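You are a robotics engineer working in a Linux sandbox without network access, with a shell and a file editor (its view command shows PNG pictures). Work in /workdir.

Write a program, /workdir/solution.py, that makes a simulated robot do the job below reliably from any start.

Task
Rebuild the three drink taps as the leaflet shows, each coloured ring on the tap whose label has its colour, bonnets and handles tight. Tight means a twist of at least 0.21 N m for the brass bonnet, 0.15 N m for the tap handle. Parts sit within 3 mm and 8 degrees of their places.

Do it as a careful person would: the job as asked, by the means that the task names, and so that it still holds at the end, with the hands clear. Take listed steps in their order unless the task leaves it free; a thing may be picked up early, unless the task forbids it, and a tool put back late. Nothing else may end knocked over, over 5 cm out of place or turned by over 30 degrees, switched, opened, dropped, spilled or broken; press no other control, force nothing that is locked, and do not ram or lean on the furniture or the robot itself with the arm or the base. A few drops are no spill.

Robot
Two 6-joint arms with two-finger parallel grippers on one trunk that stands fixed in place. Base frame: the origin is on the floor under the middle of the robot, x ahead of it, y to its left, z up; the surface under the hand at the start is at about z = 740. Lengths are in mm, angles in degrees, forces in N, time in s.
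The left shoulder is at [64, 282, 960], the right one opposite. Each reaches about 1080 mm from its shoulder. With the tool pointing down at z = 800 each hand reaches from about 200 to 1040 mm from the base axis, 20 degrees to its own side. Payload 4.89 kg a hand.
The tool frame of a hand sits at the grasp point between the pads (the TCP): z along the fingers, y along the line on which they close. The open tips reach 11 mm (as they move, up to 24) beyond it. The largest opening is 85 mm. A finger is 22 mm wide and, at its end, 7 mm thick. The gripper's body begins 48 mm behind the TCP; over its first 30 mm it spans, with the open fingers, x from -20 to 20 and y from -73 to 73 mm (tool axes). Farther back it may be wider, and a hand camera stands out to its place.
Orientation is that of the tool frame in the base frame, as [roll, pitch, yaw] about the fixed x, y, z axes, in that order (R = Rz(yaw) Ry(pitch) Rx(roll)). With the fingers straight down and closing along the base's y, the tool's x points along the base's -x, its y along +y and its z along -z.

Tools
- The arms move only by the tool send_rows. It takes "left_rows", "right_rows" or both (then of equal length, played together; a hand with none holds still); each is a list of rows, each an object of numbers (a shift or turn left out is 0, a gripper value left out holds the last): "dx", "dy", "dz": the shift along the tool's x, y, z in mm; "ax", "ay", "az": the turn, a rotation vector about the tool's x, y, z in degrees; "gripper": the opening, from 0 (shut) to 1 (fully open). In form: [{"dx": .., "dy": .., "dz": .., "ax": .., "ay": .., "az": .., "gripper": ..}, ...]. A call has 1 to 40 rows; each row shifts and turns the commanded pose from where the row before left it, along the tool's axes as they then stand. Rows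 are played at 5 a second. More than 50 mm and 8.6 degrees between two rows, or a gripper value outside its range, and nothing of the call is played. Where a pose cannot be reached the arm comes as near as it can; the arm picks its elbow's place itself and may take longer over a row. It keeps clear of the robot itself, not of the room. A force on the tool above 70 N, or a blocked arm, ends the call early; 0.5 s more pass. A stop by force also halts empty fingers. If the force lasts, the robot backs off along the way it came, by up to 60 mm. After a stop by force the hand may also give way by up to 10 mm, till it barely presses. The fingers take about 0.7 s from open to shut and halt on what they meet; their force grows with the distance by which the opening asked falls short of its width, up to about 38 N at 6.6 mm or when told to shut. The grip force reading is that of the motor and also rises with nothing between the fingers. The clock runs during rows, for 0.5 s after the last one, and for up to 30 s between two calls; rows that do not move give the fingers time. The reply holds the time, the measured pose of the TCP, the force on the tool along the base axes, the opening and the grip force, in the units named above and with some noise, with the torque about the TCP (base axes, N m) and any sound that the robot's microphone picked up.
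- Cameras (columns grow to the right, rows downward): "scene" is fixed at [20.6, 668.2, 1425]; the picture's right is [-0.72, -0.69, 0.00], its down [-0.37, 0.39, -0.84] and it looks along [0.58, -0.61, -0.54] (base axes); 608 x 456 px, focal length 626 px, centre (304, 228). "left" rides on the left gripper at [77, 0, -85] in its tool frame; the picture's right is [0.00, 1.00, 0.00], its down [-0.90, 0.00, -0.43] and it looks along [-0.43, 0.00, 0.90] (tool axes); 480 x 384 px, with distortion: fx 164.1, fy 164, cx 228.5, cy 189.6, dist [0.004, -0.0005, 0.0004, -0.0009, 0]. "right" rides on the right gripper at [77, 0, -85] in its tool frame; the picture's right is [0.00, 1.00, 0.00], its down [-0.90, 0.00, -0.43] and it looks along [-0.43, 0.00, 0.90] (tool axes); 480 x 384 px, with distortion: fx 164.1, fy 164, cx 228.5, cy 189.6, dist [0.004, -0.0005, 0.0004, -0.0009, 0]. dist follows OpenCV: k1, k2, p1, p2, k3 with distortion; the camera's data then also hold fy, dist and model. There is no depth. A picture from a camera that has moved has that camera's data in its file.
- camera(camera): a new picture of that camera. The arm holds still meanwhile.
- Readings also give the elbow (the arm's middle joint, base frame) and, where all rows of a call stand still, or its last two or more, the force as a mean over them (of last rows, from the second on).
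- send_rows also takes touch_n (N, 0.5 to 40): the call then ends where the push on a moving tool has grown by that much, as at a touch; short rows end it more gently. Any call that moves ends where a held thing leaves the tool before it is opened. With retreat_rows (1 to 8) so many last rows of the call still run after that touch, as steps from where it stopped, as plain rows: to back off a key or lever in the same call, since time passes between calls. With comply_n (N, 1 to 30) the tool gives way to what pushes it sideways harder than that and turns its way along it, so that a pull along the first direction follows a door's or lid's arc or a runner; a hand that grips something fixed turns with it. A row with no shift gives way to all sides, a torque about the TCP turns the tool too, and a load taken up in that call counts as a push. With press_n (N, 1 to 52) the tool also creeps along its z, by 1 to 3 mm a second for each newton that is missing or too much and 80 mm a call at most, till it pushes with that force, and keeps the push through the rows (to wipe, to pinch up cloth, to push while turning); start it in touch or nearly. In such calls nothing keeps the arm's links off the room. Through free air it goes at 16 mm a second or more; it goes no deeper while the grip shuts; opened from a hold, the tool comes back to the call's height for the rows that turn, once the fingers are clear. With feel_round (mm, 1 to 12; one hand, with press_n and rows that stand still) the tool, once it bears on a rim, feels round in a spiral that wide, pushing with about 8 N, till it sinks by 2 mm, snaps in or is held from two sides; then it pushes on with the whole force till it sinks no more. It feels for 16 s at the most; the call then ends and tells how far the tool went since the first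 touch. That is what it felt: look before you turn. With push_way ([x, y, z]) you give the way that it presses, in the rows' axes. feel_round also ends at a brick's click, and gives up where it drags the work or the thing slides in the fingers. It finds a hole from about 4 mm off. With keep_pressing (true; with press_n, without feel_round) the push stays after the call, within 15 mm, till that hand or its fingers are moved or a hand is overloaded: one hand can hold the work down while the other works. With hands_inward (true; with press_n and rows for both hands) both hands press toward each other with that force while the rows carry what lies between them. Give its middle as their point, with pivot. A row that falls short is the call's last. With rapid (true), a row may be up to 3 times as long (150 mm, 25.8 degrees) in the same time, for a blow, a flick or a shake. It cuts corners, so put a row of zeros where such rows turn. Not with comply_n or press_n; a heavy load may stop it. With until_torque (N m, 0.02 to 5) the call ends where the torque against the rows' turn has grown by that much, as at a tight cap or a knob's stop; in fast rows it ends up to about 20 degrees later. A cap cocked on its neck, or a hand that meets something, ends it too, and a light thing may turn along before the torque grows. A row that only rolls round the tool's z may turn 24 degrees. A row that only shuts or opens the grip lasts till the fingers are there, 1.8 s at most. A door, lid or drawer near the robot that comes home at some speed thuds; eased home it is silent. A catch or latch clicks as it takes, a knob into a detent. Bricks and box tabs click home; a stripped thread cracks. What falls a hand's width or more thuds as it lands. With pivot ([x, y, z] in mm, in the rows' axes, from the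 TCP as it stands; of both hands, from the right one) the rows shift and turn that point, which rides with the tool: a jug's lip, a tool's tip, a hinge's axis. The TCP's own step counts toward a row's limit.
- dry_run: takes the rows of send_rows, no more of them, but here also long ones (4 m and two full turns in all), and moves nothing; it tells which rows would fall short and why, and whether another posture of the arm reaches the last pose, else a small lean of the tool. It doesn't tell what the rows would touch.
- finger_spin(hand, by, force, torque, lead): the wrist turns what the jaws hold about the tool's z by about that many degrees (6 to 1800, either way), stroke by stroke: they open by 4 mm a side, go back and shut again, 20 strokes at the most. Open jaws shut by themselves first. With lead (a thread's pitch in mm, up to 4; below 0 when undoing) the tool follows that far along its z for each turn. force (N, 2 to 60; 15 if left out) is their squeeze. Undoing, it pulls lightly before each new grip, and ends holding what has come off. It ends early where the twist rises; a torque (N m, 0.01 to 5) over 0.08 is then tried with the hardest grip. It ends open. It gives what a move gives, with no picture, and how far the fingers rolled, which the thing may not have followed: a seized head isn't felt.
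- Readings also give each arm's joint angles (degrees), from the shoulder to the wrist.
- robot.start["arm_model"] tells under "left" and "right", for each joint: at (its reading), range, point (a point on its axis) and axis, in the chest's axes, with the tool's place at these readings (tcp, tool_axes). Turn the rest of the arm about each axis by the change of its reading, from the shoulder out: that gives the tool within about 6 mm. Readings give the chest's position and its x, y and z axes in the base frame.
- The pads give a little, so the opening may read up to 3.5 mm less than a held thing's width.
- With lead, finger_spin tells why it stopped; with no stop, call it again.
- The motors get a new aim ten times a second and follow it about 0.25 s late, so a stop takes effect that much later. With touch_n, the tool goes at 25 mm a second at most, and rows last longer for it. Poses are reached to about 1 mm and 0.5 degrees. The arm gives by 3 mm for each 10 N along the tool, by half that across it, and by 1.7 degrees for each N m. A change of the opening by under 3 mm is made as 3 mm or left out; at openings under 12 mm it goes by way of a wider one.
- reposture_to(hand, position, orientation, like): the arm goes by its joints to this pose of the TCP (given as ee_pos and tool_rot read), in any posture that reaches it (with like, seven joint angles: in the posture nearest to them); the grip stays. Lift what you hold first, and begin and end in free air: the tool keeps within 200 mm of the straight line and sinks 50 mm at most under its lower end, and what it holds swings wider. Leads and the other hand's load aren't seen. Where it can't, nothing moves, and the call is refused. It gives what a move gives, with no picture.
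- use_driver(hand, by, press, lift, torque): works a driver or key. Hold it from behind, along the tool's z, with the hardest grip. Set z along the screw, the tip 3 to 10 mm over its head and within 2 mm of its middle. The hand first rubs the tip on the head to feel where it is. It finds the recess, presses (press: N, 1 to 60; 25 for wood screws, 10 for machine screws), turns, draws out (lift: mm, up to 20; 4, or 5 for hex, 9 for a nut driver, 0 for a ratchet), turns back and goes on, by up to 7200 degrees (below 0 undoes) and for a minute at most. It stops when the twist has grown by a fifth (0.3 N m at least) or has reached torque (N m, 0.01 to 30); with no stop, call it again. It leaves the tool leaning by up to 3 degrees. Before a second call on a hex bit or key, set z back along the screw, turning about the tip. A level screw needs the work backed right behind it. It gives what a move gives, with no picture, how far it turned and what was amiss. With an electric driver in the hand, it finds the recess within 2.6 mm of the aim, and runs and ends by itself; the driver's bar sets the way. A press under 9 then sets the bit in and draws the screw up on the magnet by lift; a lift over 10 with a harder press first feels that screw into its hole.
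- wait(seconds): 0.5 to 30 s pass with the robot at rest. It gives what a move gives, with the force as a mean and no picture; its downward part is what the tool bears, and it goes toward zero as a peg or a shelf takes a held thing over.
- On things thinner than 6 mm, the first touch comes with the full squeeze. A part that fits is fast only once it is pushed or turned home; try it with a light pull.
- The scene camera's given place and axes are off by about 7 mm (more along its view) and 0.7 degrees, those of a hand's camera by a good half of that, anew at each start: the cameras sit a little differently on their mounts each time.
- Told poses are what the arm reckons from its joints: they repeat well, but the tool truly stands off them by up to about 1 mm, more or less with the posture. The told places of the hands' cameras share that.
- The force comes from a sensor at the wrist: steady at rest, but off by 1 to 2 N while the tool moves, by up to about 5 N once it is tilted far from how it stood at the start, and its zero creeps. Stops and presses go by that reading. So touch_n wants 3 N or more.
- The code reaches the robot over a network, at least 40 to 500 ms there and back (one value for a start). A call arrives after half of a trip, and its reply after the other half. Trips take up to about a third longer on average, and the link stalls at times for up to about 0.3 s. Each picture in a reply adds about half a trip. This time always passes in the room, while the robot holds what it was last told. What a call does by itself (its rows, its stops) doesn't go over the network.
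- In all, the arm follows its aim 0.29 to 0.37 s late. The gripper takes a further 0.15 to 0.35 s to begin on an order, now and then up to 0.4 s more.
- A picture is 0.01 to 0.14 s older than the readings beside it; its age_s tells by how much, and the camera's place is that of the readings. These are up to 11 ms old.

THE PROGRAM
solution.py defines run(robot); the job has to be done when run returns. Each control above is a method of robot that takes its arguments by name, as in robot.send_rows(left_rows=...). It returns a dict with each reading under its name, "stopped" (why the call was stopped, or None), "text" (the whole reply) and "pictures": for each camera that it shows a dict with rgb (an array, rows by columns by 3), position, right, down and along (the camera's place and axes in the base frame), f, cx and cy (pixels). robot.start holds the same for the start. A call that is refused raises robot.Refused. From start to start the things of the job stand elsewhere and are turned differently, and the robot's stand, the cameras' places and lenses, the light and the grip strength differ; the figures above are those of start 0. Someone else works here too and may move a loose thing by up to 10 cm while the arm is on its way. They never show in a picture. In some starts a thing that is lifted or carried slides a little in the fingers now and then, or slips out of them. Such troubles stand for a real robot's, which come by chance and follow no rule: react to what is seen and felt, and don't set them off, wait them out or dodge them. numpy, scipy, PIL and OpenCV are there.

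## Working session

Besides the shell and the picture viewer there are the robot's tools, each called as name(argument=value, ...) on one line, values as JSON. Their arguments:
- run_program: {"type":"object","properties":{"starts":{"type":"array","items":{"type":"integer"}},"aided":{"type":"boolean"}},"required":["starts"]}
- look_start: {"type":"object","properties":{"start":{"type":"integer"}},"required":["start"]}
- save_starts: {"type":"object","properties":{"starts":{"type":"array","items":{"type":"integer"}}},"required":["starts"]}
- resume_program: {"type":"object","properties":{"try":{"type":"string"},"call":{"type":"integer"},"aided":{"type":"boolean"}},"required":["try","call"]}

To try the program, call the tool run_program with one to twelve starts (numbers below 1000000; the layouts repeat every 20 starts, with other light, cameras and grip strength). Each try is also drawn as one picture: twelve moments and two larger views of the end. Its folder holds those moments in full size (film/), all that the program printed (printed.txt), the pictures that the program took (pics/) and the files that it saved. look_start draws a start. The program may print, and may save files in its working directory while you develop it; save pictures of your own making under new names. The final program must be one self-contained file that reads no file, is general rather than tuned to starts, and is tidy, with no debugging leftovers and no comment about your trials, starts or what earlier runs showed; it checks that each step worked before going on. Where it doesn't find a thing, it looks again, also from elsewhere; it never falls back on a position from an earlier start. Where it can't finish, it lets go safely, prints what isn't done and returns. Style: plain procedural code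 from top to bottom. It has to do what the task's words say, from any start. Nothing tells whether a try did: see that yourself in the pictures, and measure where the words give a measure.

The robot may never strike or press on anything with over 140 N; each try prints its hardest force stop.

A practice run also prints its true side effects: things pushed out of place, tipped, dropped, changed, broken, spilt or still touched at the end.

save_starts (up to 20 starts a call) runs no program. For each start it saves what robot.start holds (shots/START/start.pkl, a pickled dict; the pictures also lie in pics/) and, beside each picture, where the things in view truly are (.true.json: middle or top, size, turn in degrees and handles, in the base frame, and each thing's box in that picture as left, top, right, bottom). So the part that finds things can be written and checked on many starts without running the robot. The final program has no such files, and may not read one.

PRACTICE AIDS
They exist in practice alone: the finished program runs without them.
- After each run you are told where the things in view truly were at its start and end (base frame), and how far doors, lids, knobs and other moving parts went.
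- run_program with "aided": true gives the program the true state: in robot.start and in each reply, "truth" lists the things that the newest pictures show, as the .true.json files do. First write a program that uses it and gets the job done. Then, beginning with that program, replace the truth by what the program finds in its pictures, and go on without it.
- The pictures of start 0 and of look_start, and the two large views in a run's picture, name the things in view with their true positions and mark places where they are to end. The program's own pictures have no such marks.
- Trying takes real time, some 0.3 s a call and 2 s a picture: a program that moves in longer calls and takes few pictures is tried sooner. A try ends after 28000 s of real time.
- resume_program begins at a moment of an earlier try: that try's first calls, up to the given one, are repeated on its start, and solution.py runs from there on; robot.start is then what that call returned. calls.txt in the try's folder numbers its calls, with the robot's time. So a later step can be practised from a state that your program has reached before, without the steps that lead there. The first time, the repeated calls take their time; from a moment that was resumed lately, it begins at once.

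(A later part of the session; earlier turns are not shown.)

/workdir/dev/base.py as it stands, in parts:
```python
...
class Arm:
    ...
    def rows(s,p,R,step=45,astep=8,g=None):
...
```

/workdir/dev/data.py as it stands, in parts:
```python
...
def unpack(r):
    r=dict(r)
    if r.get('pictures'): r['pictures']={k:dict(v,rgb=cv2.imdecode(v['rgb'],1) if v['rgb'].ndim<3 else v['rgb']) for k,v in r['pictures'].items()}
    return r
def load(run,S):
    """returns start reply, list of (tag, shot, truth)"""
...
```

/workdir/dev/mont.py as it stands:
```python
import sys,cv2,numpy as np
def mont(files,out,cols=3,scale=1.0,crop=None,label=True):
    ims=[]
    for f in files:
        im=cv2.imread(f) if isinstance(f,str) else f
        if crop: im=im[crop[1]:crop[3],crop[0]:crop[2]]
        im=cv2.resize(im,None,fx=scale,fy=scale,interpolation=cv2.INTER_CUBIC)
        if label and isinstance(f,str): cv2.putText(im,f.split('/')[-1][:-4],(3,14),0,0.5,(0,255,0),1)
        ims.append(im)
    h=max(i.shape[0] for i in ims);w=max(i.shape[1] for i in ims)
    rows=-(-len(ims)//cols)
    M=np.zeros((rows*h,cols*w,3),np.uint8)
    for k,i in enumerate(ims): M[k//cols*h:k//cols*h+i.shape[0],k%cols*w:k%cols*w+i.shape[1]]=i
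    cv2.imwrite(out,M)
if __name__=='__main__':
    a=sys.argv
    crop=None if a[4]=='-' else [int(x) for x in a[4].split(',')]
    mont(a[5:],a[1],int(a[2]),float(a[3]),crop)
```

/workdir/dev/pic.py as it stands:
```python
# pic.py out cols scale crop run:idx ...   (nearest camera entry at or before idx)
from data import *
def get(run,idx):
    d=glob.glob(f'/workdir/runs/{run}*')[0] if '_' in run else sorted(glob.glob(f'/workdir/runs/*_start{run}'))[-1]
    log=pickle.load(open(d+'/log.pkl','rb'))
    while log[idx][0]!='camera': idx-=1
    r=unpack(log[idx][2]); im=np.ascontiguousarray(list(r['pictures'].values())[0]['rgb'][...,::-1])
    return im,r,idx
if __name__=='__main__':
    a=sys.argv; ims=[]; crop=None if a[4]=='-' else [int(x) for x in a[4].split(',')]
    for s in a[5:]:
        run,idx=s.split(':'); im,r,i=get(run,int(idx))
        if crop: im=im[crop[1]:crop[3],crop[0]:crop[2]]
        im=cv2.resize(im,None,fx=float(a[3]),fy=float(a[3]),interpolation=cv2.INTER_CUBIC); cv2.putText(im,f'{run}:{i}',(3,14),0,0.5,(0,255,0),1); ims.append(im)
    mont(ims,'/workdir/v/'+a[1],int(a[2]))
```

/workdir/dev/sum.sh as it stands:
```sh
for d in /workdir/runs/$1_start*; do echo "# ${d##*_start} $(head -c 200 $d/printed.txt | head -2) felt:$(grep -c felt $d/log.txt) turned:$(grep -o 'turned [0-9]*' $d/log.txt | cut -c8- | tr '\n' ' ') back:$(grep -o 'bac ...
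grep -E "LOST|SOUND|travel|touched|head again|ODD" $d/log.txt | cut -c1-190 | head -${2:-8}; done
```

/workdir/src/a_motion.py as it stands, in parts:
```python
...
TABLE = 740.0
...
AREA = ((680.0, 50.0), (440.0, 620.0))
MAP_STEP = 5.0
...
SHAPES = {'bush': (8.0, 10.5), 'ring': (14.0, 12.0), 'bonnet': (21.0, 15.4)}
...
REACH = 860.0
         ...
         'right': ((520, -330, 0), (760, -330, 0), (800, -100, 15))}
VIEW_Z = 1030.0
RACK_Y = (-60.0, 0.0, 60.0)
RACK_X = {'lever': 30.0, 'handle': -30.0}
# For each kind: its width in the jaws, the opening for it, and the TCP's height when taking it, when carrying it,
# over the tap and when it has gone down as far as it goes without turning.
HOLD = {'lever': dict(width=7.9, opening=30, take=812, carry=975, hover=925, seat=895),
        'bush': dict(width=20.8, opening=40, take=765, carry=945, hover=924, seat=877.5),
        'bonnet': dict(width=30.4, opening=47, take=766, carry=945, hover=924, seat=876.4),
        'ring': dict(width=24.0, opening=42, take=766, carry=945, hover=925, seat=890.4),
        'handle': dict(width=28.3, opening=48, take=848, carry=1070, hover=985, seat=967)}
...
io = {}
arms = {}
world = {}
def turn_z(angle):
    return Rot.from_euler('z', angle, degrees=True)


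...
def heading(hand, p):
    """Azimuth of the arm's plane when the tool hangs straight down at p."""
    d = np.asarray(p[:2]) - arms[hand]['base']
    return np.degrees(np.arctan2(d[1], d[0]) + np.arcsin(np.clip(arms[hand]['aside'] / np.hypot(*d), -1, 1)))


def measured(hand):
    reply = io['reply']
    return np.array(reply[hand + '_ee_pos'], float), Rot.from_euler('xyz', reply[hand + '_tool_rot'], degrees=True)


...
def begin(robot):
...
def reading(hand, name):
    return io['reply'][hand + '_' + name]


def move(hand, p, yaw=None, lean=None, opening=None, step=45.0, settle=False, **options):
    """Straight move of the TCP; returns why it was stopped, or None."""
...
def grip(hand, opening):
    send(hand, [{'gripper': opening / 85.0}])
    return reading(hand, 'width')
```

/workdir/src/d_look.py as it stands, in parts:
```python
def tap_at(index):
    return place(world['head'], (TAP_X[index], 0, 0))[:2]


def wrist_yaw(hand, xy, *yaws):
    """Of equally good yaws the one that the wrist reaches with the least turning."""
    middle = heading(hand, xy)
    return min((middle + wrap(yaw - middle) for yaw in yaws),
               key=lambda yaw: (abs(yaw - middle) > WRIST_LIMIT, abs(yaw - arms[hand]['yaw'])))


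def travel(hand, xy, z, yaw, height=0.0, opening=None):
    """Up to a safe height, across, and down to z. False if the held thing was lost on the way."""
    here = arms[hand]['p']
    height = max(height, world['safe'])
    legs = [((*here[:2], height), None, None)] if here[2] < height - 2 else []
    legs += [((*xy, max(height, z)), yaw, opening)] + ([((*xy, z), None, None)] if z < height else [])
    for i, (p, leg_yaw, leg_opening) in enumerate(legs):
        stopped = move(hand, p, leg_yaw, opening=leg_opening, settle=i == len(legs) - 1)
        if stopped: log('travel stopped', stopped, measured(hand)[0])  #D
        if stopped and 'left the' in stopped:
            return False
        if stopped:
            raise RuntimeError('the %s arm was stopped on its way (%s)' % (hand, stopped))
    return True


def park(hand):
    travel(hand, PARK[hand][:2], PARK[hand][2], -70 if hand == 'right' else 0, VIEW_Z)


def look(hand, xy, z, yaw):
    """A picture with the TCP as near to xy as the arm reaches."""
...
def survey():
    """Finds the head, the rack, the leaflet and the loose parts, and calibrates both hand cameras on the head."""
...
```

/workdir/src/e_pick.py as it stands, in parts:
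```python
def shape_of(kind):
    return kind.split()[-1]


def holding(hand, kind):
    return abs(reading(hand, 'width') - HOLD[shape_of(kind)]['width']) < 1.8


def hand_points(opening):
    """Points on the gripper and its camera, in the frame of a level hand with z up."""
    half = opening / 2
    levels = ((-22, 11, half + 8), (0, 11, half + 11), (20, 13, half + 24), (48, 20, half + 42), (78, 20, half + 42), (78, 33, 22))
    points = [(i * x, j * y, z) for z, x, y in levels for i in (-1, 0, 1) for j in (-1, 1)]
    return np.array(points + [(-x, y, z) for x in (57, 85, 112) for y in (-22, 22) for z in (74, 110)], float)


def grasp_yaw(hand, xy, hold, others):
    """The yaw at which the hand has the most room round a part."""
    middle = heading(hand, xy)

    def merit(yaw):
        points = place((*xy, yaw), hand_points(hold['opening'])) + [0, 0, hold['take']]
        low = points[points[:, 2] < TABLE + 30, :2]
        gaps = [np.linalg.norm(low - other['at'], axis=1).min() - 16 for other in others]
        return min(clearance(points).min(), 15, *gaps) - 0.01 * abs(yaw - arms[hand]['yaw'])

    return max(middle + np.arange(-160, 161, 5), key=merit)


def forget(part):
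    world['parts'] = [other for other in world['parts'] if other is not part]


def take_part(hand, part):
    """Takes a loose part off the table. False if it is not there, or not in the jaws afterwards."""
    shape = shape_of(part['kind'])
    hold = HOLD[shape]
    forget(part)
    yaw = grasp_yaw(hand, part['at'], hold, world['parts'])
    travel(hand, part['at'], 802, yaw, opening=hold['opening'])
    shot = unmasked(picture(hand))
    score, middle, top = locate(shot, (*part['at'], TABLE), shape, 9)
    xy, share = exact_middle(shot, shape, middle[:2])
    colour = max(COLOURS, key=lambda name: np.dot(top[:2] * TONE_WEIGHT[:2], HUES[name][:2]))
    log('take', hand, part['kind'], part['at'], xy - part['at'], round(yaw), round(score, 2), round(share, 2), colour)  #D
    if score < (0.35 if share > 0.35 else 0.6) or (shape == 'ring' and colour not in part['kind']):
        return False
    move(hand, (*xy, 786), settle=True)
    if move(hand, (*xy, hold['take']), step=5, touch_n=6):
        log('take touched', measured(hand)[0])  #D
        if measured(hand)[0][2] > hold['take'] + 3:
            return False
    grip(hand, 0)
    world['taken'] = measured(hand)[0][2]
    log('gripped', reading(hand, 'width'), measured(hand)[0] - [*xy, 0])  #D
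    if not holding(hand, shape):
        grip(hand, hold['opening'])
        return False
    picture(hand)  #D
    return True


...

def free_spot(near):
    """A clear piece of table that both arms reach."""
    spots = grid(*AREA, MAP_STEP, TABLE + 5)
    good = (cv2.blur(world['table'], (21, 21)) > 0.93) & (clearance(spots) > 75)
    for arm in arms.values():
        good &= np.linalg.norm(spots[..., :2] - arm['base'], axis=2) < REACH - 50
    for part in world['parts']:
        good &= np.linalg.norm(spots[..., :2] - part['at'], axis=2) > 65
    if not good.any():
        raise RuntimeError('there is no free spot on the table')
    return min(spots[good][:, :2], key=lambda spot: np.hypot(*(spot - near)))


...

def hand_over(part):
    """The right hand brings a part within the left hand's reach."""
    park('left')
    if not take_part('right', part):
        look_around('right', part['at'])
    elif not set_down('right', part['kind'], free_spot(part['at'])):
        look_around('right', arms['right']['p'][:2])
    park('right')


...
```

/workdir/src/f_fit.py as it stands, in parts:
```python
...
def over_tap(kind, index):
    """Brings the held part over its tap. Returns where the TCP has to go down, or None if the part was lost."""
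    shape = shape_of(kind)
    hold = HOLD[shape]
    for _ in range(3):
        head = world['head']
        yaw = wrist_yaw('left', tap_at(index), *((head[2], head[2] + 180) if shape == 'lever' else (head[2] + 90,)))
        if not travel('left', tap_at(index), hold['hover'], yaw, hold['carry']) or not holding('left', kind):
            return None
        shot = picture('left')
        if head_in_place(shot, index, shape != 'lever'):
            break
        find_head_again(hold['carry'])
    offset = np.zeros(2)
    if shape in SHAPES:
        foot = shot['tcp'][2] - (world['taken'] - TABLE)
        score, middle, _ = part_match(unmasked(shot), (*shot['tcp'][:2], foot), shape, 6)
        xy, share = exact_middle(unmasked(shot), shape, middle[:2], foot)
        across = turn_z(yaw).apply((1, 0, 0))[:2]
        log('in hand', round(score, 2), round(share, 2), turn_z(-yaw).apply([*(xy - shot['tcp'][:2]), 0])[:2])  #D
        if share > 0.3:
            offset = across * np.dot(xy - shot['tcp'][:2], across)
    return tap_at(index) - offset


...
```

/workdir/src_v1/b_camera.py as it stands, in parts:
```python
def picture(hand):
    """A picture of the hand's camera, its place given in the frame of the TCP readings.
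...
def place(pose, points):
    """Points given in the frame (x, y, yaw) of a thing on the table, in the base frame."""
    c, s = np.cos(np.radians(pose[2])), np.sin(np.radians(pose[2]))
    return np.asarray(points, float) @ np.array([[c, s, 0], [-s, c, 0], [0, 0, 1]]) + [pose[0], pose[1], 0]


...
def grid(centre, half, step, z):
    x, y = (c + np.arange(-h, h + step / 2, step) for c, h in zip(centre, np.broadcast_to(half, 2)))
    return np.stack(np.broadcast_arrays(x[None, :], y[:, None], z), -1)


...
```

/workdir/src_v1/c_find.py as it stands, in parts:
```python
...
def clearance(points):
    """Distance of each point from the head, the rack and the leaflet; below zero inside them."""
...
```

```bash
cd /workdir && sh dev/sum.sh 026 6 | cut -c1-200; for s in 137 132 205; do echo "### $s"; tail -14 runs/026_start$s/log.txt | cut -c1-190; done; grep -h "right calib" runs/026*/log.txt | cut -c12-110; grep -h idle runs/026*/log.txt | awk '{print $3}' | sort -n | uniq -c | tr '\n' ' '
```

```text
# 132 Stopped: no yellow ring was found. Not done: ring on tap 3, handle on tap 1, handle on tap 2, handle on tap 3. felt:2 turned:1098 1099 1084  back:
[375|487|652s] SOUND heard thud
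[375|488|654s] travel stopped stopped in row 3 (right hand): the held thing left the tool; the commanded pose is now the measured one [ 604.9 -174.9  934.8]
[376|490|654s] SOUND heard thud
# 136  felt:1 turned:1110 1102 1096 1487 1486 1482  back:-0.02 -0.21 -0.16 
# 137 Stopped: the bonnet did not go onto its tap. Not done: bonnet on tap 3, ring on tap 1, ring on tap 2, ring on tap 3, handle on tap 1, handle on tap 2, handle on tap 3. felt:4 turned:1091 1115  b
[296|373|482s] SOUND heard thud
[296|374|484s] travel stopped stopped in row 3 (right hand): the held thing left the tool; the commanded pose is now the measured one [ 555.4 -219.9  935.7]
# 138  felt:0 turned:1207 1097 1107 1476 1486 1486  back:-0.02 -0.18 -0.21 
# 139  felt:1 turned:1094 1141 1090 1487 1484 1485  back:-0.18 -0.18 -0.18 
# 200  felt:1 turned:1106 1103 1159 1477 1479 1489  back:-0.2 -0.18 -0.19 
# 201  felt:1 turned:1115 1112 1104 1479 1487 1486  back:-0.18 -0.23 -0.2 
# 202  felt:2 turned:1086 1107 1102 1486 1475 1482  back:-0.19 -0.02 -0.17 
# 203  felt:2 turned:1111 1118 1144 1490 1484 1478  back:-0.01 -0.19 -0.18 
# 204  felt:0 turned:1111 1090 1096 1486 1489 1491  back:-0.21 -0.2 -0.04 
[164|195|259s] take touched [799.2  72.9 768. ]
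# 205 Stopped: no yellow ring was found. Not done: ring on tap 3, handle on tap 1, handle on tap 2, handle on tap 3. felt:1 turned:1135 1106 1099  back:
[395|499|707s] SOUND heard thud
[395|500|709s] travel stopped stopped in row 6 (right hand): the held thing left the tool; the commanded pose is now the measured one [ 600.5 -234.3  935.2]
# 206  felt:2 turned:1099 1098 1105 1476 1487 1487  back:-0.2 -0.23 -0.15 
### 137
[296|374|484s] travel stopped stopped in row 3 (right hand): the held thing left the tool; the commanded pose is now the measured one [ 555.4 -219.9  935.7]
[306|385|501s] take left bonnet [ 491.   -313.75] [-8.61 -0.42] -1 0.44 0.31 yellow
[314|394|512s] take left bonnet [ 492.25 -314.25] [ 4.53 -3.69] -210 0.46 0.42 yellow
[317|398|517s] gripped 30.0 [  0.12  -0.46 765.7 ]
[322|404|524s] head 2 0.95 [-0.21 -0.36]
[322|405|524s] in hand 0.12 0.12 [ 6.3  -1.53]
[324|408|527s] lowered [ 0.62  0.48 41.6 ] [-0.1, 0.6, 0.8] stopped in row 3 (left hand): the force 
[325|410|544s] felt 3 [ 2.12  0.58 41.5 ] [-0.7, 0.9, 6.1] 
[327|413|547s] lowered [ 0.52 -0.62 41.7 ] [0.3, 0.6, 1.3] stopped in row 4 (left hand): the force 
[328|415|564s] felt 4 [ 0.52  0.78 41.6 ] [0.4, 0.3, 4.3] 
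[330|418|567s] lowered [ 0.32  0.18 41.6 ] [0.5, 0.1, 1.0] stopped in row 4 (left hand): the force 
[331|420|584s] felt 6 [ 1.42  5.98 41.7 ] [-0.7, -0.9, 4.3] 
[333|423|587s] lowered [ 0.92  0.58 41.4 ] [0.5, 0.6, 1.1] stopped in row 3 (left hand): the force 
[336|427|594s] END
### 132
[341|443|604s] lowered [ 0.41 -0.25  0.9 ] [-0.1, -0.5, 2.1] stopped in row 13 (left hand): the force
[346|449|609s] == red ring 1
[349|453|613s] take left red ring [735.25 -38.75] [0.15 0.95] -100 0.91 0.65 red
[352|457|619s] gripped 23.2 [ -0.    0.2 766.4]
[357|463|624s] head 1 0.95 [0.16 0.17]
[357|464|624s] in hand 0.76 0.79 [3.13 0.03]
[359|467|629s] lowered [-0.22 -0.85  1.1 ] [-0.6, -1.2, 0.1] stopped in row 13 (left hand): the force
[364|473|634s] == yellow ring 2
[369|479|646s] take right yellow ring [ 663.  -195.5] [ 0.9  -0.31] -102 0.86 1.0 yellow
[372|483|650s] gripped 23.7 [ -0.2   -0.69 765.9 ]
[375|487|652s] SOUND heard thud
[375|488|654s] travel stopped stopped in row 3 (right hand): the held thing left the tool; the commanded pose is now the measured one [ 604.9 -174.9  934.8]
[376|490|654s] SOUND heard thud
[430|545|746s] END
### 205
[340|433|613s] in hand 0.75 0.92 [ 0.   -0.04]
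[342|436|618s] lowered [ 0.06 -0.13  0.1 ] [-1.1, 0.1, 1.2] stopped in row 13 (left hand): the force
[347|442|624s] == red ring 1
[350|446|630s] take left red ring [ 619.75 -192.  ] [ 0.93 -0.37] -3 0.9 0.9 red
[353|450|636s] gripped 23.7 [ -0.58  -0.23 765.9 ]
[358|456|643s] head 1 0.91 [-0.63  0.09]
[358|457|643s] in hand 0.76 0.98 [0.6  0.01]
[360|460|650s] lowered [0.15 0.03 0.  ] [-0.2, -0.7, 1.2] stopped in row 13 (left hand): the force
[365|466|655s] == yellow ring 2
[389|491|700s] take right yellow ring [ 727.75 -385.5 ] [-0.06 -0.41] -69 0.93 0.96 yellow
[392|495|705s] gripped 23.7 [ -0.49  -0.39 766.2 ]
[395|499|707s] SOUND heard thud
[395|500|709s] travel stopped stopped in row 6 (right hand): the held thing left the tool; the commanded pose is now the measured one [ 600.5 -234.3  935.2]
[450|556|808s] END
] right calibrated [520.94  27.39 167.58] 0.7455242966751918 [ 0.2  -0.11 -0.19  3.4  -4.94 16.12]
] right calibrated [666.6   37.31 256.19] 0.7845100105374078 [-0.15  0.1  -0.   -0.92 -4.32  3.01]
] right calibrated [589.64  49.75 262.28] 0.8098377281947262 [-0.01  0.09  0.32 -0.57  0.52  1.1 ]
] right calibrated [600.33  72.72 273.54] 0.812753036437247 [ 0.07 -0.21  0.01  0.93  0.9  -2.84]
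] right calibrated [625.9  148.21 267.24] 0.7970647773279352 [-0.19 -0.1   0.18 -2.16  1.09 -4.61]
] right calibrated [632.52 101.25 273.69] 0.8250758341759353 [ 0.02  0.03  0.35  2.05  5.14 -5.14]
 right calibrated [580.01  42.88 347.05] 0.7997651203758074 [-0.59  0.07  0.57 -2.81  0.4   2.07]
] right calibrated [615.3  -23.83 282.28] 0.7790262172284644 [ 0.04  0.2   0.25 -5.11 -2.08  5.29]
] right calibrated [491.37 -28.08 185.52] 0.7317216981132075 [-0.07  0.28  0.73 -0.44  1.63  8.76]
] right calibrated [610.83  22.3   79.12] 0.7774841437632135 [-0.   -0.1   0.35  4.02  1.08 -2.  ]
] right calibrated [574.31  61.89 268.5 ] 0.7904040404040404 [-0.39  0.34  0.17 -0.22  0.63 -7.61]
] right calibrated [627.38  -7.48 257.07] 0.8213562753036437 [-0.35 -0.46  0.32 -3.47 -0.39 -2.71]
      1 -0.05       7 -0.03      30 -0.02      77 -0.01      71 0.0      37 0.01       7 0.02       2 0.03 
```

```bash
cd /workdir/dev && python - <<'EOF'
from pic import *
np.set_printoptions(precision=1,suppress=True)
for d in sorted(glob.glob('/workdir/runs/02[026]_start*')):
    log=pickle.load(open(d+'/log.pkl','rb'))
    for i,(n,kw,r) in enumerate(log):
        if n=='send_rows' and r.get('stopped') and 'left the' in r['stopped']:
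            h='left' if 'left_rows' in kw else 'right'; rows=kw[h+'_rows']
            prev=[x for x in log[:i] if x[0]=='send_rows'][-1][2]
            take=[x[1][0] for x in log[:i] if x[0]=='note' and x[1][0].startswith('take')][-1]
            after=[x[2].get('truth') for x in log[i:] if x[0]=='camera']
            name=take.split('[')[0].split(h)[1].strip()
            ts=[t for T in after[:2] for t in (T or []) if name in t['name'] and t['centre'][2]<800]
            p=np.array(r[h+'_ee_pos']); t=min(ts,key=lambda t:np.hypot(*(t['centre'][:2]-p[:2]))) if ts else None
            print(d[-12:],i,take[:45],len(rows),{k:round(v) for k,v in rows[0].items() if abs(v)>0.5},kw.get('rapid'),'before',prev[h+'_width'],prev[h+'_finger_force'],'after',r[h+'_width'],p,t and (t['centre'],t['tilt']))
EOF
python pic.py a.png 3 1.4 60,20,400,300 026_start137:378 026_start137:385 026_start137:394 026_start137:405 026_start205:504 026_start205:506
```

```text
022_start126 373 take right bonnet [ 665. -395.] [ 0.79 -1.12] 5 {'dx': 39, 'dy': -14} None before 30.8 32.0 after 0.0 [ 534.7 -235.1  935.5] ([549.0, -256.0, 750.0], 0)
022_start131 430 take left blue ring [ 648.25 -146.  ] [0.21 0 8 {'dx': 24, 'dy': 38, 'az': -4} None before 16.0 1.6 after 0.0 [ 648.6 -141.7  945.9] None
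022_start133 378 take right bonnet [ 752.5  -283.75] [ 0.35 -0 4 {'dz': -42} None before 30.8 40.6 after 0.0 [ 753.5 -285.1  925.8] ([725.0, -296.0, 750.0], 0)
022_start133 399 take right bonnet [ 725.25 -294.75] [0.58 0.6 7 {'dz': 36} None before 30.8 40.9 after 0.0 [ 619.5 -165.   807.9] ([633.0, -160.0, 750.0], 0)
026_start132 486 take right yellow ring [ 663.  -195.5] [ 0.9  3 {'dx': 3, 'dy': -21, 'az': 14} True before 23.7 38.6 after 0.0 [ 604.9 -174.9  934.8] ([211.0, 192.0, 7.0], 0)
026_start137 372 take right bonnet [ 629.5 -306. ] [ 1.06 -0.0 3 {'dx': 35, 'dy': -15} None before 30.4 42.2 after 0.0 [ 555.4 -219.9  935.7] ([490.0, -314.0, 750.0], 180)
026_start205 498 take right yellow ring [ 727.75 -385.5 ] [-0. 6 {'dx': 37, 'dy': -13} None before 23.7 32.7 after 0.0 [ 600.5 -234.3  935.2] ([593.0, -370.0, 751.0], 90)
```

View /workdir/v/a.png

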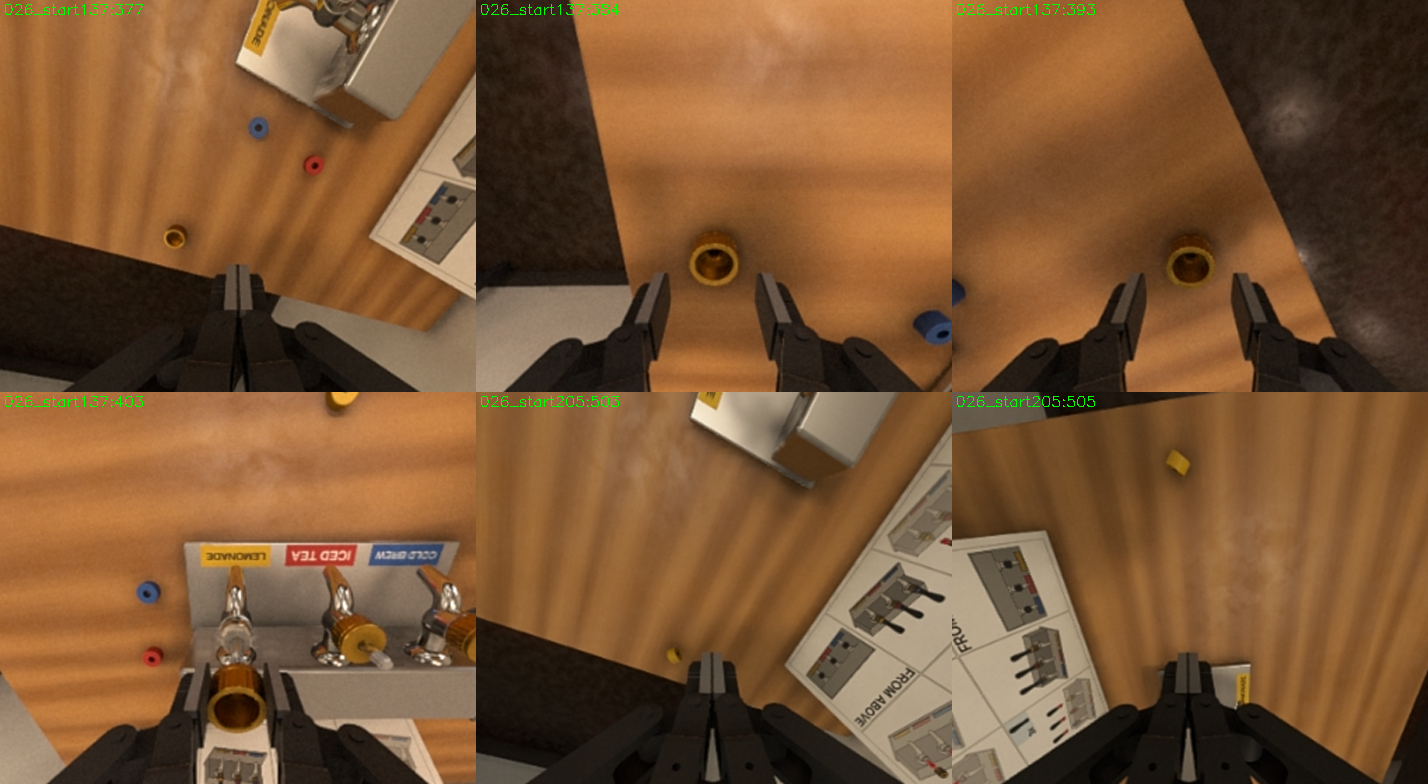

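```bash
cd /workdir/dev && python - <<'EOF'
from pic import *
np.set_printoptions(precision=1,suppress=True)
log=pickle.load(open('/workdir/runs/026_start205/log.pkl','rb'))
for h,m in log[0][2]['arm_model'].items():
    if not isinstance(m,dict): continue
    print(h,m['at'],m['range'],np.array(m['point']).round(),np.array(m['axis']).round(2).tolist(),m['tcp'])
EOF
ls /workdir/runs/026_start205/film | head -20; python mont.py ../v/a.png 2 1 - ../runs/026_start205/film/$(ls ../runs/026_start205/film | sed -n 4p) ../runs/026_start205/film/$(ls ../runs/026_start205/film | sed -n 9p)
```

```text
left [6.55, 6.81, 0.0, 97.01, 103.9, 89.97, 6.59] [[-170.0, 170.0], [-95.0, 112.0], [0.0, 0.0], [2.0, 164.0], [-66.0, 273.0], [-170.0, 170.0], [-175.0, 175.0]] [[ 60. 420.   0.]
 [ 44. 283.   0.]
 [ 44. 283.   0.]
 [109. 407. 422.]
 [487. 364. 328.]
 [473. 238. 328.]
 [572. 226. 229.]] [[0.0, 0.0, -1.0], [0.11, 0.99, 0.0], [0.0, 0.0, 0.0], [0.11, 0.99, 0.0], [-0.11, -0.99, 0.0], [0.99, -0.11, 0.0], [-0.0, 0.0, 1.0]] [572.6, 226.1, 86.5]
right [10.47, 2.06, 0.0, 100.98, 103.05, 89.98, 10.48] [[-170.0, 170.0], [-95.0, 112.0], [0.0, 0.0], [2.0, 164.0], [-66.0, 273.0], [-170.0, 170.0], [-175.0, 175.0]] [[  60. -420.    0.]
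 [  35. -284.    0.]
 [  35. -284.    0.]
 [  74. -410.  425.]
 [ 449. -341.  336.]
 [ 426. -216.  336.]
 [ 525. -198.  236.]] [[0.0, 0.0, 1.0], [-0.18, 0.98, 0.0], [0.0, 0.0, 0.0], [-0.18, 0.98, 0.0], [0.18, -0.98, 0.0], [-0.98, -0.18, -0.0], [0.0, 0.0, -1.0]] [524.6, -197.8, 94.2]
00_0s.png
01_40s.png
02_63s.png
03_100s.png
04_145s.png
05_208s.png
06_259s.png
07_358s.png
08_493s.png
09_651s.png
10_726s.png
11_808s.png
```

View /workdir/v/a.png

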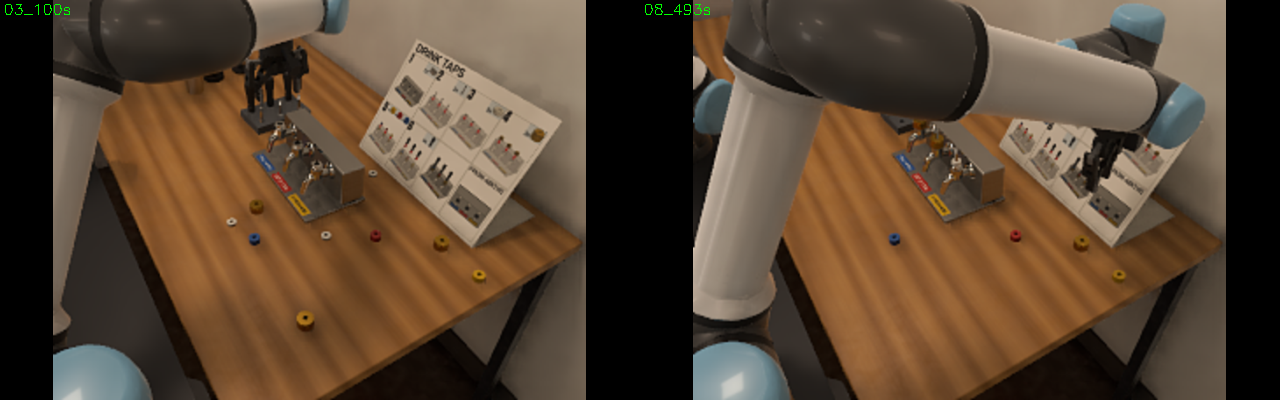

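```bash
cd /workdir && python - <<'EOF'
def sub(f,a,b):
    s=open(f).read(); assert s.count(a)==1,(f,a,s.count(a)); open(f,'w').write(s.replace(a,b))
f='src/e_pick.py'
s=open(f).read()
i=s.index('def grasp_yaw'); j=s.index('def forget')
s=s[:i]+'''def hand_room(xy, z, yaw, opening):
    """The gap between a level hand and the head, the rack and the leaflet."""
    return clearance(place((*xy, yaw), hand_points(opening)) + [0, 0, z]).min()


def grasp_room(xy, yaw, hold):
    """The gap round a hand that takes a part off the table, other parts included."""
    points = place((*xy, yaw), hand_points(hold['opening']))
    low = points[points[:, 2] + hold['take'] < TABLE + 30, :2]
    gaps = [np.linalg.norm(low - other['at'], axis=1).min() - 16 for other in world['parts']]
    return min([hand_room(xy, hold['take'], yaw, hold['opening'])] + gaps)


def grasp_yaw(hand, xy, hold, wish):
    """The yaw nearest to the one wished for at which the hand has room round a part."""
    return max(heading(hand, xy) + np.arange(-160, 161, 5), key=lambda yaw: min(grasp_room(xy, yaw, hold), 15) - 0.01 * abs(yaw - wish))


'''+s[j:]
i=s.index('def free_spot'); j=s.index('def hand_over')
s=s[:i]+'''def free_spot(near, behind=(0.0, 0.0)):
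    """A clear piece of table that both arms reach, with nothing in the way from there to behind it."""
    spots = grid(*AREA, MAP_STEP, TABLE + 5)
    good = cv2.blur(world['table'], (21, 21)) > 0.93
    for arm in arms.values():
        good &= np.linalg.norm(spots[..., :2] - arm['base'], axis=2) < REACH - 50
    for shift in np.linspace((0, 0, 0), (*behind, 0), 4):
        good &= clearance(spots + shift) > 75
        for part in world['parts']:
            good &= np.linalg.norm((spots + shift)[..., :2] - part['at'], axis=2) > 65
    if not good.any():
        raise RuntimeError('there is no free spot on the table')
    return min(spots[good][:, :2], key=lambda spot: np.hypot(*(spot - near)))


def carry(hand, kind, xy, z, yaw):
    """Brings a held part to xy and z. False if it was lost on the way.

    It stays close over the table as far as the hand has room, so that a part that slips neither bounces nor rolls away."""
    arm, hold = arms[hand], HOLD[shape_of(kind)]
    low = hold['take'] + LOW_CARRY
    if shape_of(kind) in SHAPES and arm['p'][2] < low + 5:
        poses = np.linspace((*arm['p'][:2], arm['yaw']), (*xy, yaw), 60)
        room = np.array([hand_room(pose[:2], low, pose[2], hold['width']) for pose in poses])
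        count = max(1, np.logical_and.accumulate(room >= min(25, room[0] - 1)).sum())
        log('glide', count, round(np.hypot(*(poses[count - 1][:2] - xy))))  #D
        for pose in poses[[0, count - 1]]:
            if not move_freely(hand, (*pose[:2], low), pose[2], step=25) or not holding(hand, kind):
                return False
        if count == len(poses) and z <= low:
            return True
    return travel(hand, xy, z, yaw, hold['carry']) and holding(hand, kind)


def set_down(hand, kind):
    """Stands the held part on the nearest free spot. False if it was lost on the way."""
    hold = HOLD[shape_of(kind)]
    spot = free_spot(arms[hand]['p'][:2])
    if not carry(hand, kind, spot, hold['take'] + LOW_CARRY, grasp_yaw(hand, spot, hold, arms[hand]['yaw'])):
        return False
    move(hand, (*spot, hold['take'] + 10), settle=True)
    move(hand, (*spot, hold['take'] - 2), step=4, touch_n=4)
    grip(hand, hold['opening'])
    world['parts'].append(dict(kind=kind, at=spot, range=400, votes={kind: 1}))
    return True


def tip_over(kind):
    """The right hand lays the part that it holds over, the side toward its camera up, and lets it settle on the table."""
    hold, lean = HOLD[shape_of(kind)], Rot.from_euler('y', TIP_ANGLE, degrees=True)
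    yaw = heading('right', TIP_AT) - 70
    spot = free_spot(TIP_AT, 240 * turn_z(yaw).apply((1, 0, 0))[:2])
    if carry('right', kind, spot, hold['take'] + LOW_CARRY, yaw):
        move('right', (*spot, TABLE + 42), lean=lean, settle=True)
        stopped = move('right', (*spot, TABLE + 15), lean=lean, step=3, touch_n=4)
        log('tipped', spot, measured('right')[0], reading('right', 'tool_rot'), reading('right', 'joint angles'), reading('right', 'width'), stopped)  #D
        io['robot'].camera(camera='scene')  #D
        grip('right', hold['opening'])
        move('right', (*spot, TABLE + 90), lean=lean)
        move('right', (*spot, TABLE + 130), settle=True)


'''+s[j:]
open(f,'w').write(s)
sub(f,"grasp_yaw(hand, part['at'], hold, world['parts'])","grasp_yaw(hand, part['at'], hold, wrist_yaw(hand, part['at'], world['head'][2] + 90))")
sub(f,"set_down('right', part['kind'], free_spot(part['at']))","set_down('right', part['kind'])")
f='src/d_look.py'
sub(f,'''    for i, (p, leg_yaw, leg_opening) in enumerate(legs):
        stopped = move(hand, p, leg_yaw, opening=leg_opening, settle=i == len(legs) - 1)
        if stopped: log('travel stopped', stopped, measured(hand)[0])  #D
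        if stopped and 'left the' in stopped:
            return False
        if stopped:
            raise RuntimeError('the %s arm was stopped on its way (%s)' % (hand, stopped))
    return True
''','''    return all(move_freely(hand, p, leg_yaw, opening=leg_opening, settle=i == len(legs) - 1)
               for i, (p, leg_yaw, leg_opening) in enumerate(legs))
''')
sub(f,'def travel(','''def move_freely(hand, p, yaw, **options):
    """A move that must not meet anything. False if the held thing was lost on the way."""
    stopped = move(hand, p, yaw, **options)
    if stopped: log('travel stopped', stopped, measured(hand)[0])  #D
    if stopped and 'left the' not in stopped:
        raise RuntimeError('the %s arm was stopped on its way (%s)' % (hand, stopped))
    return not stopped


def travel(''')
sub('src/f_fit.py',"if not travel('left', tap_at(index), hold['hover'], yaw, hold['carry']) or not holding('left', kind):","if not carry('left', kind, tap_at(index), hold['hover'], yaw):")
sub('src/a_motion.py',"VIEW_Z = 1030.0\n","VIEW_Z = 1030.0\nLOW_CARRY = 30.0\nTIP_AT, TIP_ANGLE = (500.0, -280.0), 68.0\n")
EOF
cat > dev/x3.py <<'EOF'
def main(robot):
    begin(robot); world.update({'idle twist':0}, parts=[], safe=935)
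    survey(); park('left')
    for kind,n in (('bonnet',4),('yellow ring',2),('blue ring',2)):
        part=min((p for p in world['parts'] if p['kind']==kind),key=lambda p:np.hypot(*(p['at']-TIP_AT)))
        hold=HOLD[shape_of(kind)]
        if not take_part('right',part): continue
        for k in range(n):
            tip_over(kind)
            p=arms['right']['p'][:2].copy(); yaw=arms['right']['yaw']
            look('right',p,980,yaw)
            t=min((t for t in robot.truth if kind in t['name']),key=lambda t:np.hypot(*(t['centre'][:2]-p)))
            print(kind,k,p,round(yaw),t); xy=np.array(t['centre'][:2])
            log('SET',kind,k,t['centre'],t['tilt'],yaw)
            for z,dy in ((935,40),(850,110),(800,70)):
                w=wrist_yaw('right',xy,yaw+dy)
                q=xy+77*turn_z(w).apply((1,0,0))[:2]
                move('right',(*q,z),w,settle=True); picture('right')
            for dy in (180,0):
                move('right',(*xy,802),wrist_yaw('right',xy,yaw+dy),opening=hold['opening'],settle=True); picture('right')
            if k==n-1: world['parts'].append(dict(kind='done',at=xy)); break
            move('right',(*xy,786),settle=True); move('right',(*xy,766),step=5,touch_n=6); print('width',grip('right',0))
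        part=dict(kind=kind,at=xy); world['parts'].pop()
        if take_part('right',part):
            world['parts'].append(dict(kind='done',at=xy)); world['parts'].append(dict(kind='done',at=xy+[0,-80])); set_down('right',kind); world['parts'][-3:]=[dict(world['parts'][-1],kind='done')]
    park('right')
EOF
sh build.sh dev dev/x3.py
```

```text
1036 solution.py
```

run_program(starts=[207,208], aided=true)

```text
start 207: the program ran to its end; ended at 463 s after 311 calls; force stops 0; side effects: none; picture: runs/027_start207/film.png
truly, at the start (base frame, mm): tap head middle [604.0, 55.0, 796.0], turned -72.0 degrees; tap lever middle [535.0, 331.0, 777.0], turned -109.0 degrees; nylon bush middle [673.0, -205.0, 744.0], turned 149.0 degrees; blue ring middle [594.0, -200.0, 747.0], turned 58.0 degrees; tap lever middle [592.0, 311.0, 777.0], turned -109.0 degrees; nylon bush middle [431.0, 48.0, 744.0], turned -125.0 degrees; red ring middle [726.0, -270.0, 747.0], turned -158.0 degrees; tap lever middle [649.0, 292.0, 777.0], turned -109.0 degrees; nylon bush middle [681.0, -149.0, 744.0], turned 110.0 degrees; yellow ring middle [534.0, -277.0, 747.0], turned -178.0 degrees; brass bonnet middle [397.0, -258.0, 750.0], turned 137.0 degrees; tap handle middle [555.0, 387.0, 810.0], turned 71.0 degrees; brass bonnet middle [478.0, -291.0, 750.0], turned 21.0 degrees; tap handle middle [611.0, 368.0, 810.0], turned 71.0 degrees; brass bonnet middle [537.0, -339.0, 750.0], turned -11.0 degrees; tap handle middle [668.0, 348.0, 810.0], turned 71.0 degrees
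truly, at the end (base frame, mm): 
bonnet 0 [ 379.94 -319.76] -69 {'name': 'brass bonnet', 'centre': [372.0, -313.0, 756.0], 'size': [31.0, 31.0, 21.0], 'yaw': 21.0, 'tilt': 90, 'foot_top_z': [736.0, 776.0]}
width 30.8
bonnet 1 [ 379.7  -319.88] -69 {'name': 'brass bonnet', 'centre': [378.0, -313.0, 750.0], 'size': [31.0, 31.0, 21.0], 'yaw': 91.0, 'tilt': 180, 'foot_top_z': [740.0, 761.0]}
width 30.4
bonnet 2 [ 379.94 -320.18] -69 {'name': 'brass bonnet', 'centre': [378.0, -313.0, 756.0], 'size': [31.0, 31.0, 21.0], 'yaw': 21.0, 'tilt': 90, 'foot_top_z': [736.0, 775.0]}
width 30.8
bonnet 3 [ 380.   -320.06] -69 {'name': 'brass bonnet', 'centre': [378.0, -313.0, 750.0], 'size': [31.0, 31.0, 21.0], 'yaw': -52.0, 'tilt': 0, 'foot_top_z': [740.0, 761.0]}
yellow ring 0 [ 380.   -319.82] -69 {'name': 'yellow ring', 'centre': [380.0, -310.0, 751.0], 'size': [24.0, 23.0, 14.0], 'yaw': 22.0, 'tilt': 90, 'foot_top_z': [735.0, 768.0]}
width 23.9
yellow ring 1 [ 380.18 -319.94] -69 {'name': 'yellow ring', 'centre': [376.0, -307.0, 754.0], 'size': [24.0, 23.0, 14.0], 'yaw': -13.0, 'tilt': 158, 'foot_top_z': [741.0, 766.0]}
blue ring 0 [ 544.94 -209.88] -69 {'name': 'blue ring', 'centre': [594.0, -200.0, 747.0], 'size': [24.0, 23.0, 14.0], 'yaw': 58.0, 'tilt': 0, 'foot_top_z': [740.0, 754.0]}
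width 0.0
blue ring 1 [ 594. -200.] -69 {'name': 'blue ring', 'centre': [594.0, -200.0, 747.0], 'size': [24.0, 23.0, 14.0], 'yaw': 58.0, 'tilt': 0, 'foot_top_z': [740.0, 754.0]}

start 208: the program ran to its end; ended at 485 s after 327 calls; force stops 0; side effects: none; picture: runs/027_start208/film.png
truly, at the start (base frame, mm): tap head middle [531.0, 35.0, 796.0], turned 12.0 degrees; tap lever middle [530.0, 274.0, 777.0], turned -115.0 degrees; nylon bush middle [715.0, -246.0, 744.0], turned -43.0 degrees; blue ring middle [533.0, -114.0, 747.0], turned 23.0 degrees; tap lever middle [585.0, 248.0, 777.0], turned -115.0 degrees; nylon bush middle [634.0, -253.0, 744.0], turned -90.0 degrees; red ring middle [641.0, -116.0, 747.0], turned -79.0 degrees; tap lever middle [639.0, 223.0, 777.0], turned -115.0 degrees; nylon bush middle [581.0, -153.0, 744.0], turned 118.0 degrees; yellow ring middle [613.0, -207.0, 747.0], turned -42.0 degrees; brass bonnet middle [488.0, -309.0, 750.0], turned -121.0 degrees; tap handle middle [556.0, 328.0, 810.0], turned 65.0 degrees; brass bonnet middle [650.0, -423.0, 750.0], turned 155.0 degrees; tap handle middle [610.0, 303.0, 810.0], turned 65.0 degrees; brass bonnet middle [434.0, -192.0, 750.0], turned 27.0 degrees; tap handle middle [664.0, 277.0, 810.0], turned 65.0 degrees
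truly, at the end (base frame, mm): tap head middle [531.0, 35.0, 796.0], turned 12.0 degrees; tap lever middle [530.0, 274.0, 777.0], turned -115.0 degrees; blue ring middle [490.0, -150.0, 747.0], turned -154.0 degrees; tap lever middle [585.0, 248.0, 777.0], turned -115.0 degrees; nylon bush middle [634.0, -253.0, 744.0], turned -90.0 degrees; red ring middle [641.0, -116.0, 747.0], turned -79.0 degrees; tap lever middle [639.0, 223.0, 777.0], turned -115.0 degrees; nylon bush middle [581.0, -153.0, 744.0], turned 118.0 degrees; yellow ring middle [420.0, -255.0, 747.0], turned -85.0 degrees; brass bonnet middle [525.0, -205.0, 750.0], turned 37.0 degrees; tap handle middle [556.0, 328.0, 810.0], turned 65.0 degrees; brass bonnet middle [650.0, -423.0, 750.0], turned 155.0 degrees; tap handle middle [610.0, 303.0, 810.0], turned 65.0 degrees; brass bonnet middle [434.0, -192.0, 750.0], turned 27.0 degrees; tap handle middle [664.0, 277.0, 810.0], turned 65.0 degrees; catch cup middle [515.0, 560.0, 769.0], turned -90.0 degrees
bonnet 0 [ 490.12 -264.46] -69 {'name': 'brass bonnet', 'centre': [497.0, -253.0, 756.0], 'size': [31.0, 31.0, 21.0], 'yaw': 21.0, 'tilt': 90, 'foot_top_z': [738.0, 773.0]}
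width 30.4
bonnet 1 [ 490.12 -265.  ] -69 {'name': 'brass bonnet', 'centre': [487.0, -262.0, 750.0], 'size': [31.0, 31.0, 21.0], 'yaw': 3.0, 'tilt': 180, 'foot_top_z': [740.0, 761.0]}
width 30.4
bonnet 2 [ 489.88 -265.12] -69 {'name': 'brass bonnet', 'centre': [488.0, -260.0, 756.0], 'size': [31.0, 31.0, 21.0], 'yaw': 21.0, 'tilt': 90, 'foot_top_z': [736.0, 775.0]}
width 29.5
bonnet 3 [ 489.82 -265.3 ] -69 {'name': 'brass bonnet', 'centre': [487.0, -258.0, 750.0], 'size': [31.0, 31.0, 21.0], 'yaw': 36.0, 'tilt': 0, 'foot_top_z': [740.0, 761.0]}
yellow ring 0 [ 490.06 -264.58] -69 {'name': 'yellow ring', 'centre': [489.0, -255.0, 751.0], 'size': [24.0, 23.0, 14.0], 'yaw': -160.0, 'tilt': 90, 'foot_top_z': [736.0, 766.0]}
width 23.6
yellow ring 1 [ 490.   -265.06] -69 {'name': 'yellow ring', 'centre': [485.0, -253.0, 753.0], 'size': [24.0, 23.0, 14.0], 'yaw': -88.0, 'tilt': 158, 'foot_top_z': [741.0, 765.0]}
blue ring 0 [ 490.18 -265.24] -69 {'name': 'blue ring', 'centre': [490.0, -254.0, 751.0], 'size': [24.0, 23.0, 14.0], 'yaw': -156.0, 'tilt': 90, 'foot_top_z': [740.0, 763.0]}
width 23.9
blue ring 1 [ 490.12 -264.82] -69 {'name': 'blue ring', 'centre': [486.0, -258.0, 747.0], 'size': [24.0, 23.0, 14.0], 'yaw': -152.0, 'tilt': 180, 'foot_top_z': [740.0, 754.0]}
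```

```bash
cd /workdir && tail -n +5 runs/027_start207/log.txt | cut -c1-250 | tail -22; cd dev; python - <<'EOF'
from pic import *
for run in ('027_start207','027_start208'):
    log=pickle.load(open('/workdir/runs/'+run+'/log.pkl','rb')); ims=[]
    for i,(n,kw,r) in enumerate(log):
        if n=='note' and kw[0].startswith('SET'):
            cams=[x for x in log[i:i+14] if x[0]=='camera'][:5]
            for k,c in enumerate(cams):
                im=unpack(c[2])['pictures']['right']['rgb'][...,::-1]
                cy=112 if k<3 else 200; h=(20,30,40,40,40)[k]
                ims.append(cv2.resize(im[cy-h:cy+h,228-h:228+h],(130,130),interpolation=cv2.INTER_CUBIC))
    mont(ims,f'/workdir/v/{run[-3:]}.png',5)
mont(['/workdir/v/207.png','/workdir/v/208.png'],'/workdir/v/a.png',2,label=False)
EOF
```

```text
[187|207|279s] gripped 30.0 [ -0.21  -0.05 766.1 ]
[188|209|279s] glide 60 0
[197|219|292s] take right yellow ring [ 533.5 -276. ] [ 0.67 -0.52] 41 0.89 0.94 yellow
[200|223|298s] gripped 23.2 [  0.13   0.22 765.9 ]
[201|225|298s] glide 60 0
[205|230|306s] tipped [ 380. -320.] [ 379.9 -319.7  760.4] [-179.9, -68.1, 110.7] [-34.2, 33.3, 0.0, 129.7, 99.2, 57.8, 14.7] 23.2 stopped in row 10 (right hand): the force on the tool changed by as much as was asked; the commanded pose now lies on t
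[212|238|315s] SET yellow ring 0 [380.0, -310.0, 751.0] 90 -69.34515909375116
[225|252|335s] glide 60 0
[229|257|342s] tipped [ 380. -320.] [ 380.3 -319.7  759. ] [-179.8, -68.0, 110.7] [-34.1, 33.5, 0.0, 129.6, 99.3, 57.9, 14.8] 23.9 stopped in row 10 (right hand): the force on the tool changed by as much as was asked; the commanded pose now lies on t
[236|265|351s] SET yellow ring 1 [376.0, -307.0, 754.0] 158 -69.14653510212698
[250|280|371s] take right yellow ring [ 376. -307.] [-0.96 -1.17] 31 0.89 1.0 yellow
[253|284|376s] gripped 23.2 [  0.06   0.07 765.5 ]
[254|286|376s] glide 60 0
[263|296|390s] take right blue ring [ 592.75 -198.5 ] [ 1.46 -1.41] 19 0.92 0.92 blue
[266|300|396s] gripped 23.2 [  0.09   0.21 766.2 ]
[267|302|396s] glide 60 0
[271|307|404s] tipped [ 545. -210.] [ 544.7 -209.8  760.4] [179.9, -68.2, 110.6] [-13.8, 43.1, 0.0, 106.4, 94.9, 39.9, 28.6] 23.2 stopped in row 10 (right hand): the force on the tool changed by as much as was asked; the commanded pose now lies on th
[278|315|413s] SET blue ring 0 [594.0, -200.0, 747.0] 0 -69.30126924664278
[291|329|432s] glide 60 0
[295|334|437s] SET blue ring 1 [594.0, -200.0, 747.0] 0 -69.30049629594674
[309|349|456s] take right blue ring [ 594. -200.] [-1.62  9.12] 19 0.05 0.0 yellow
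[311|352|463s] END
```

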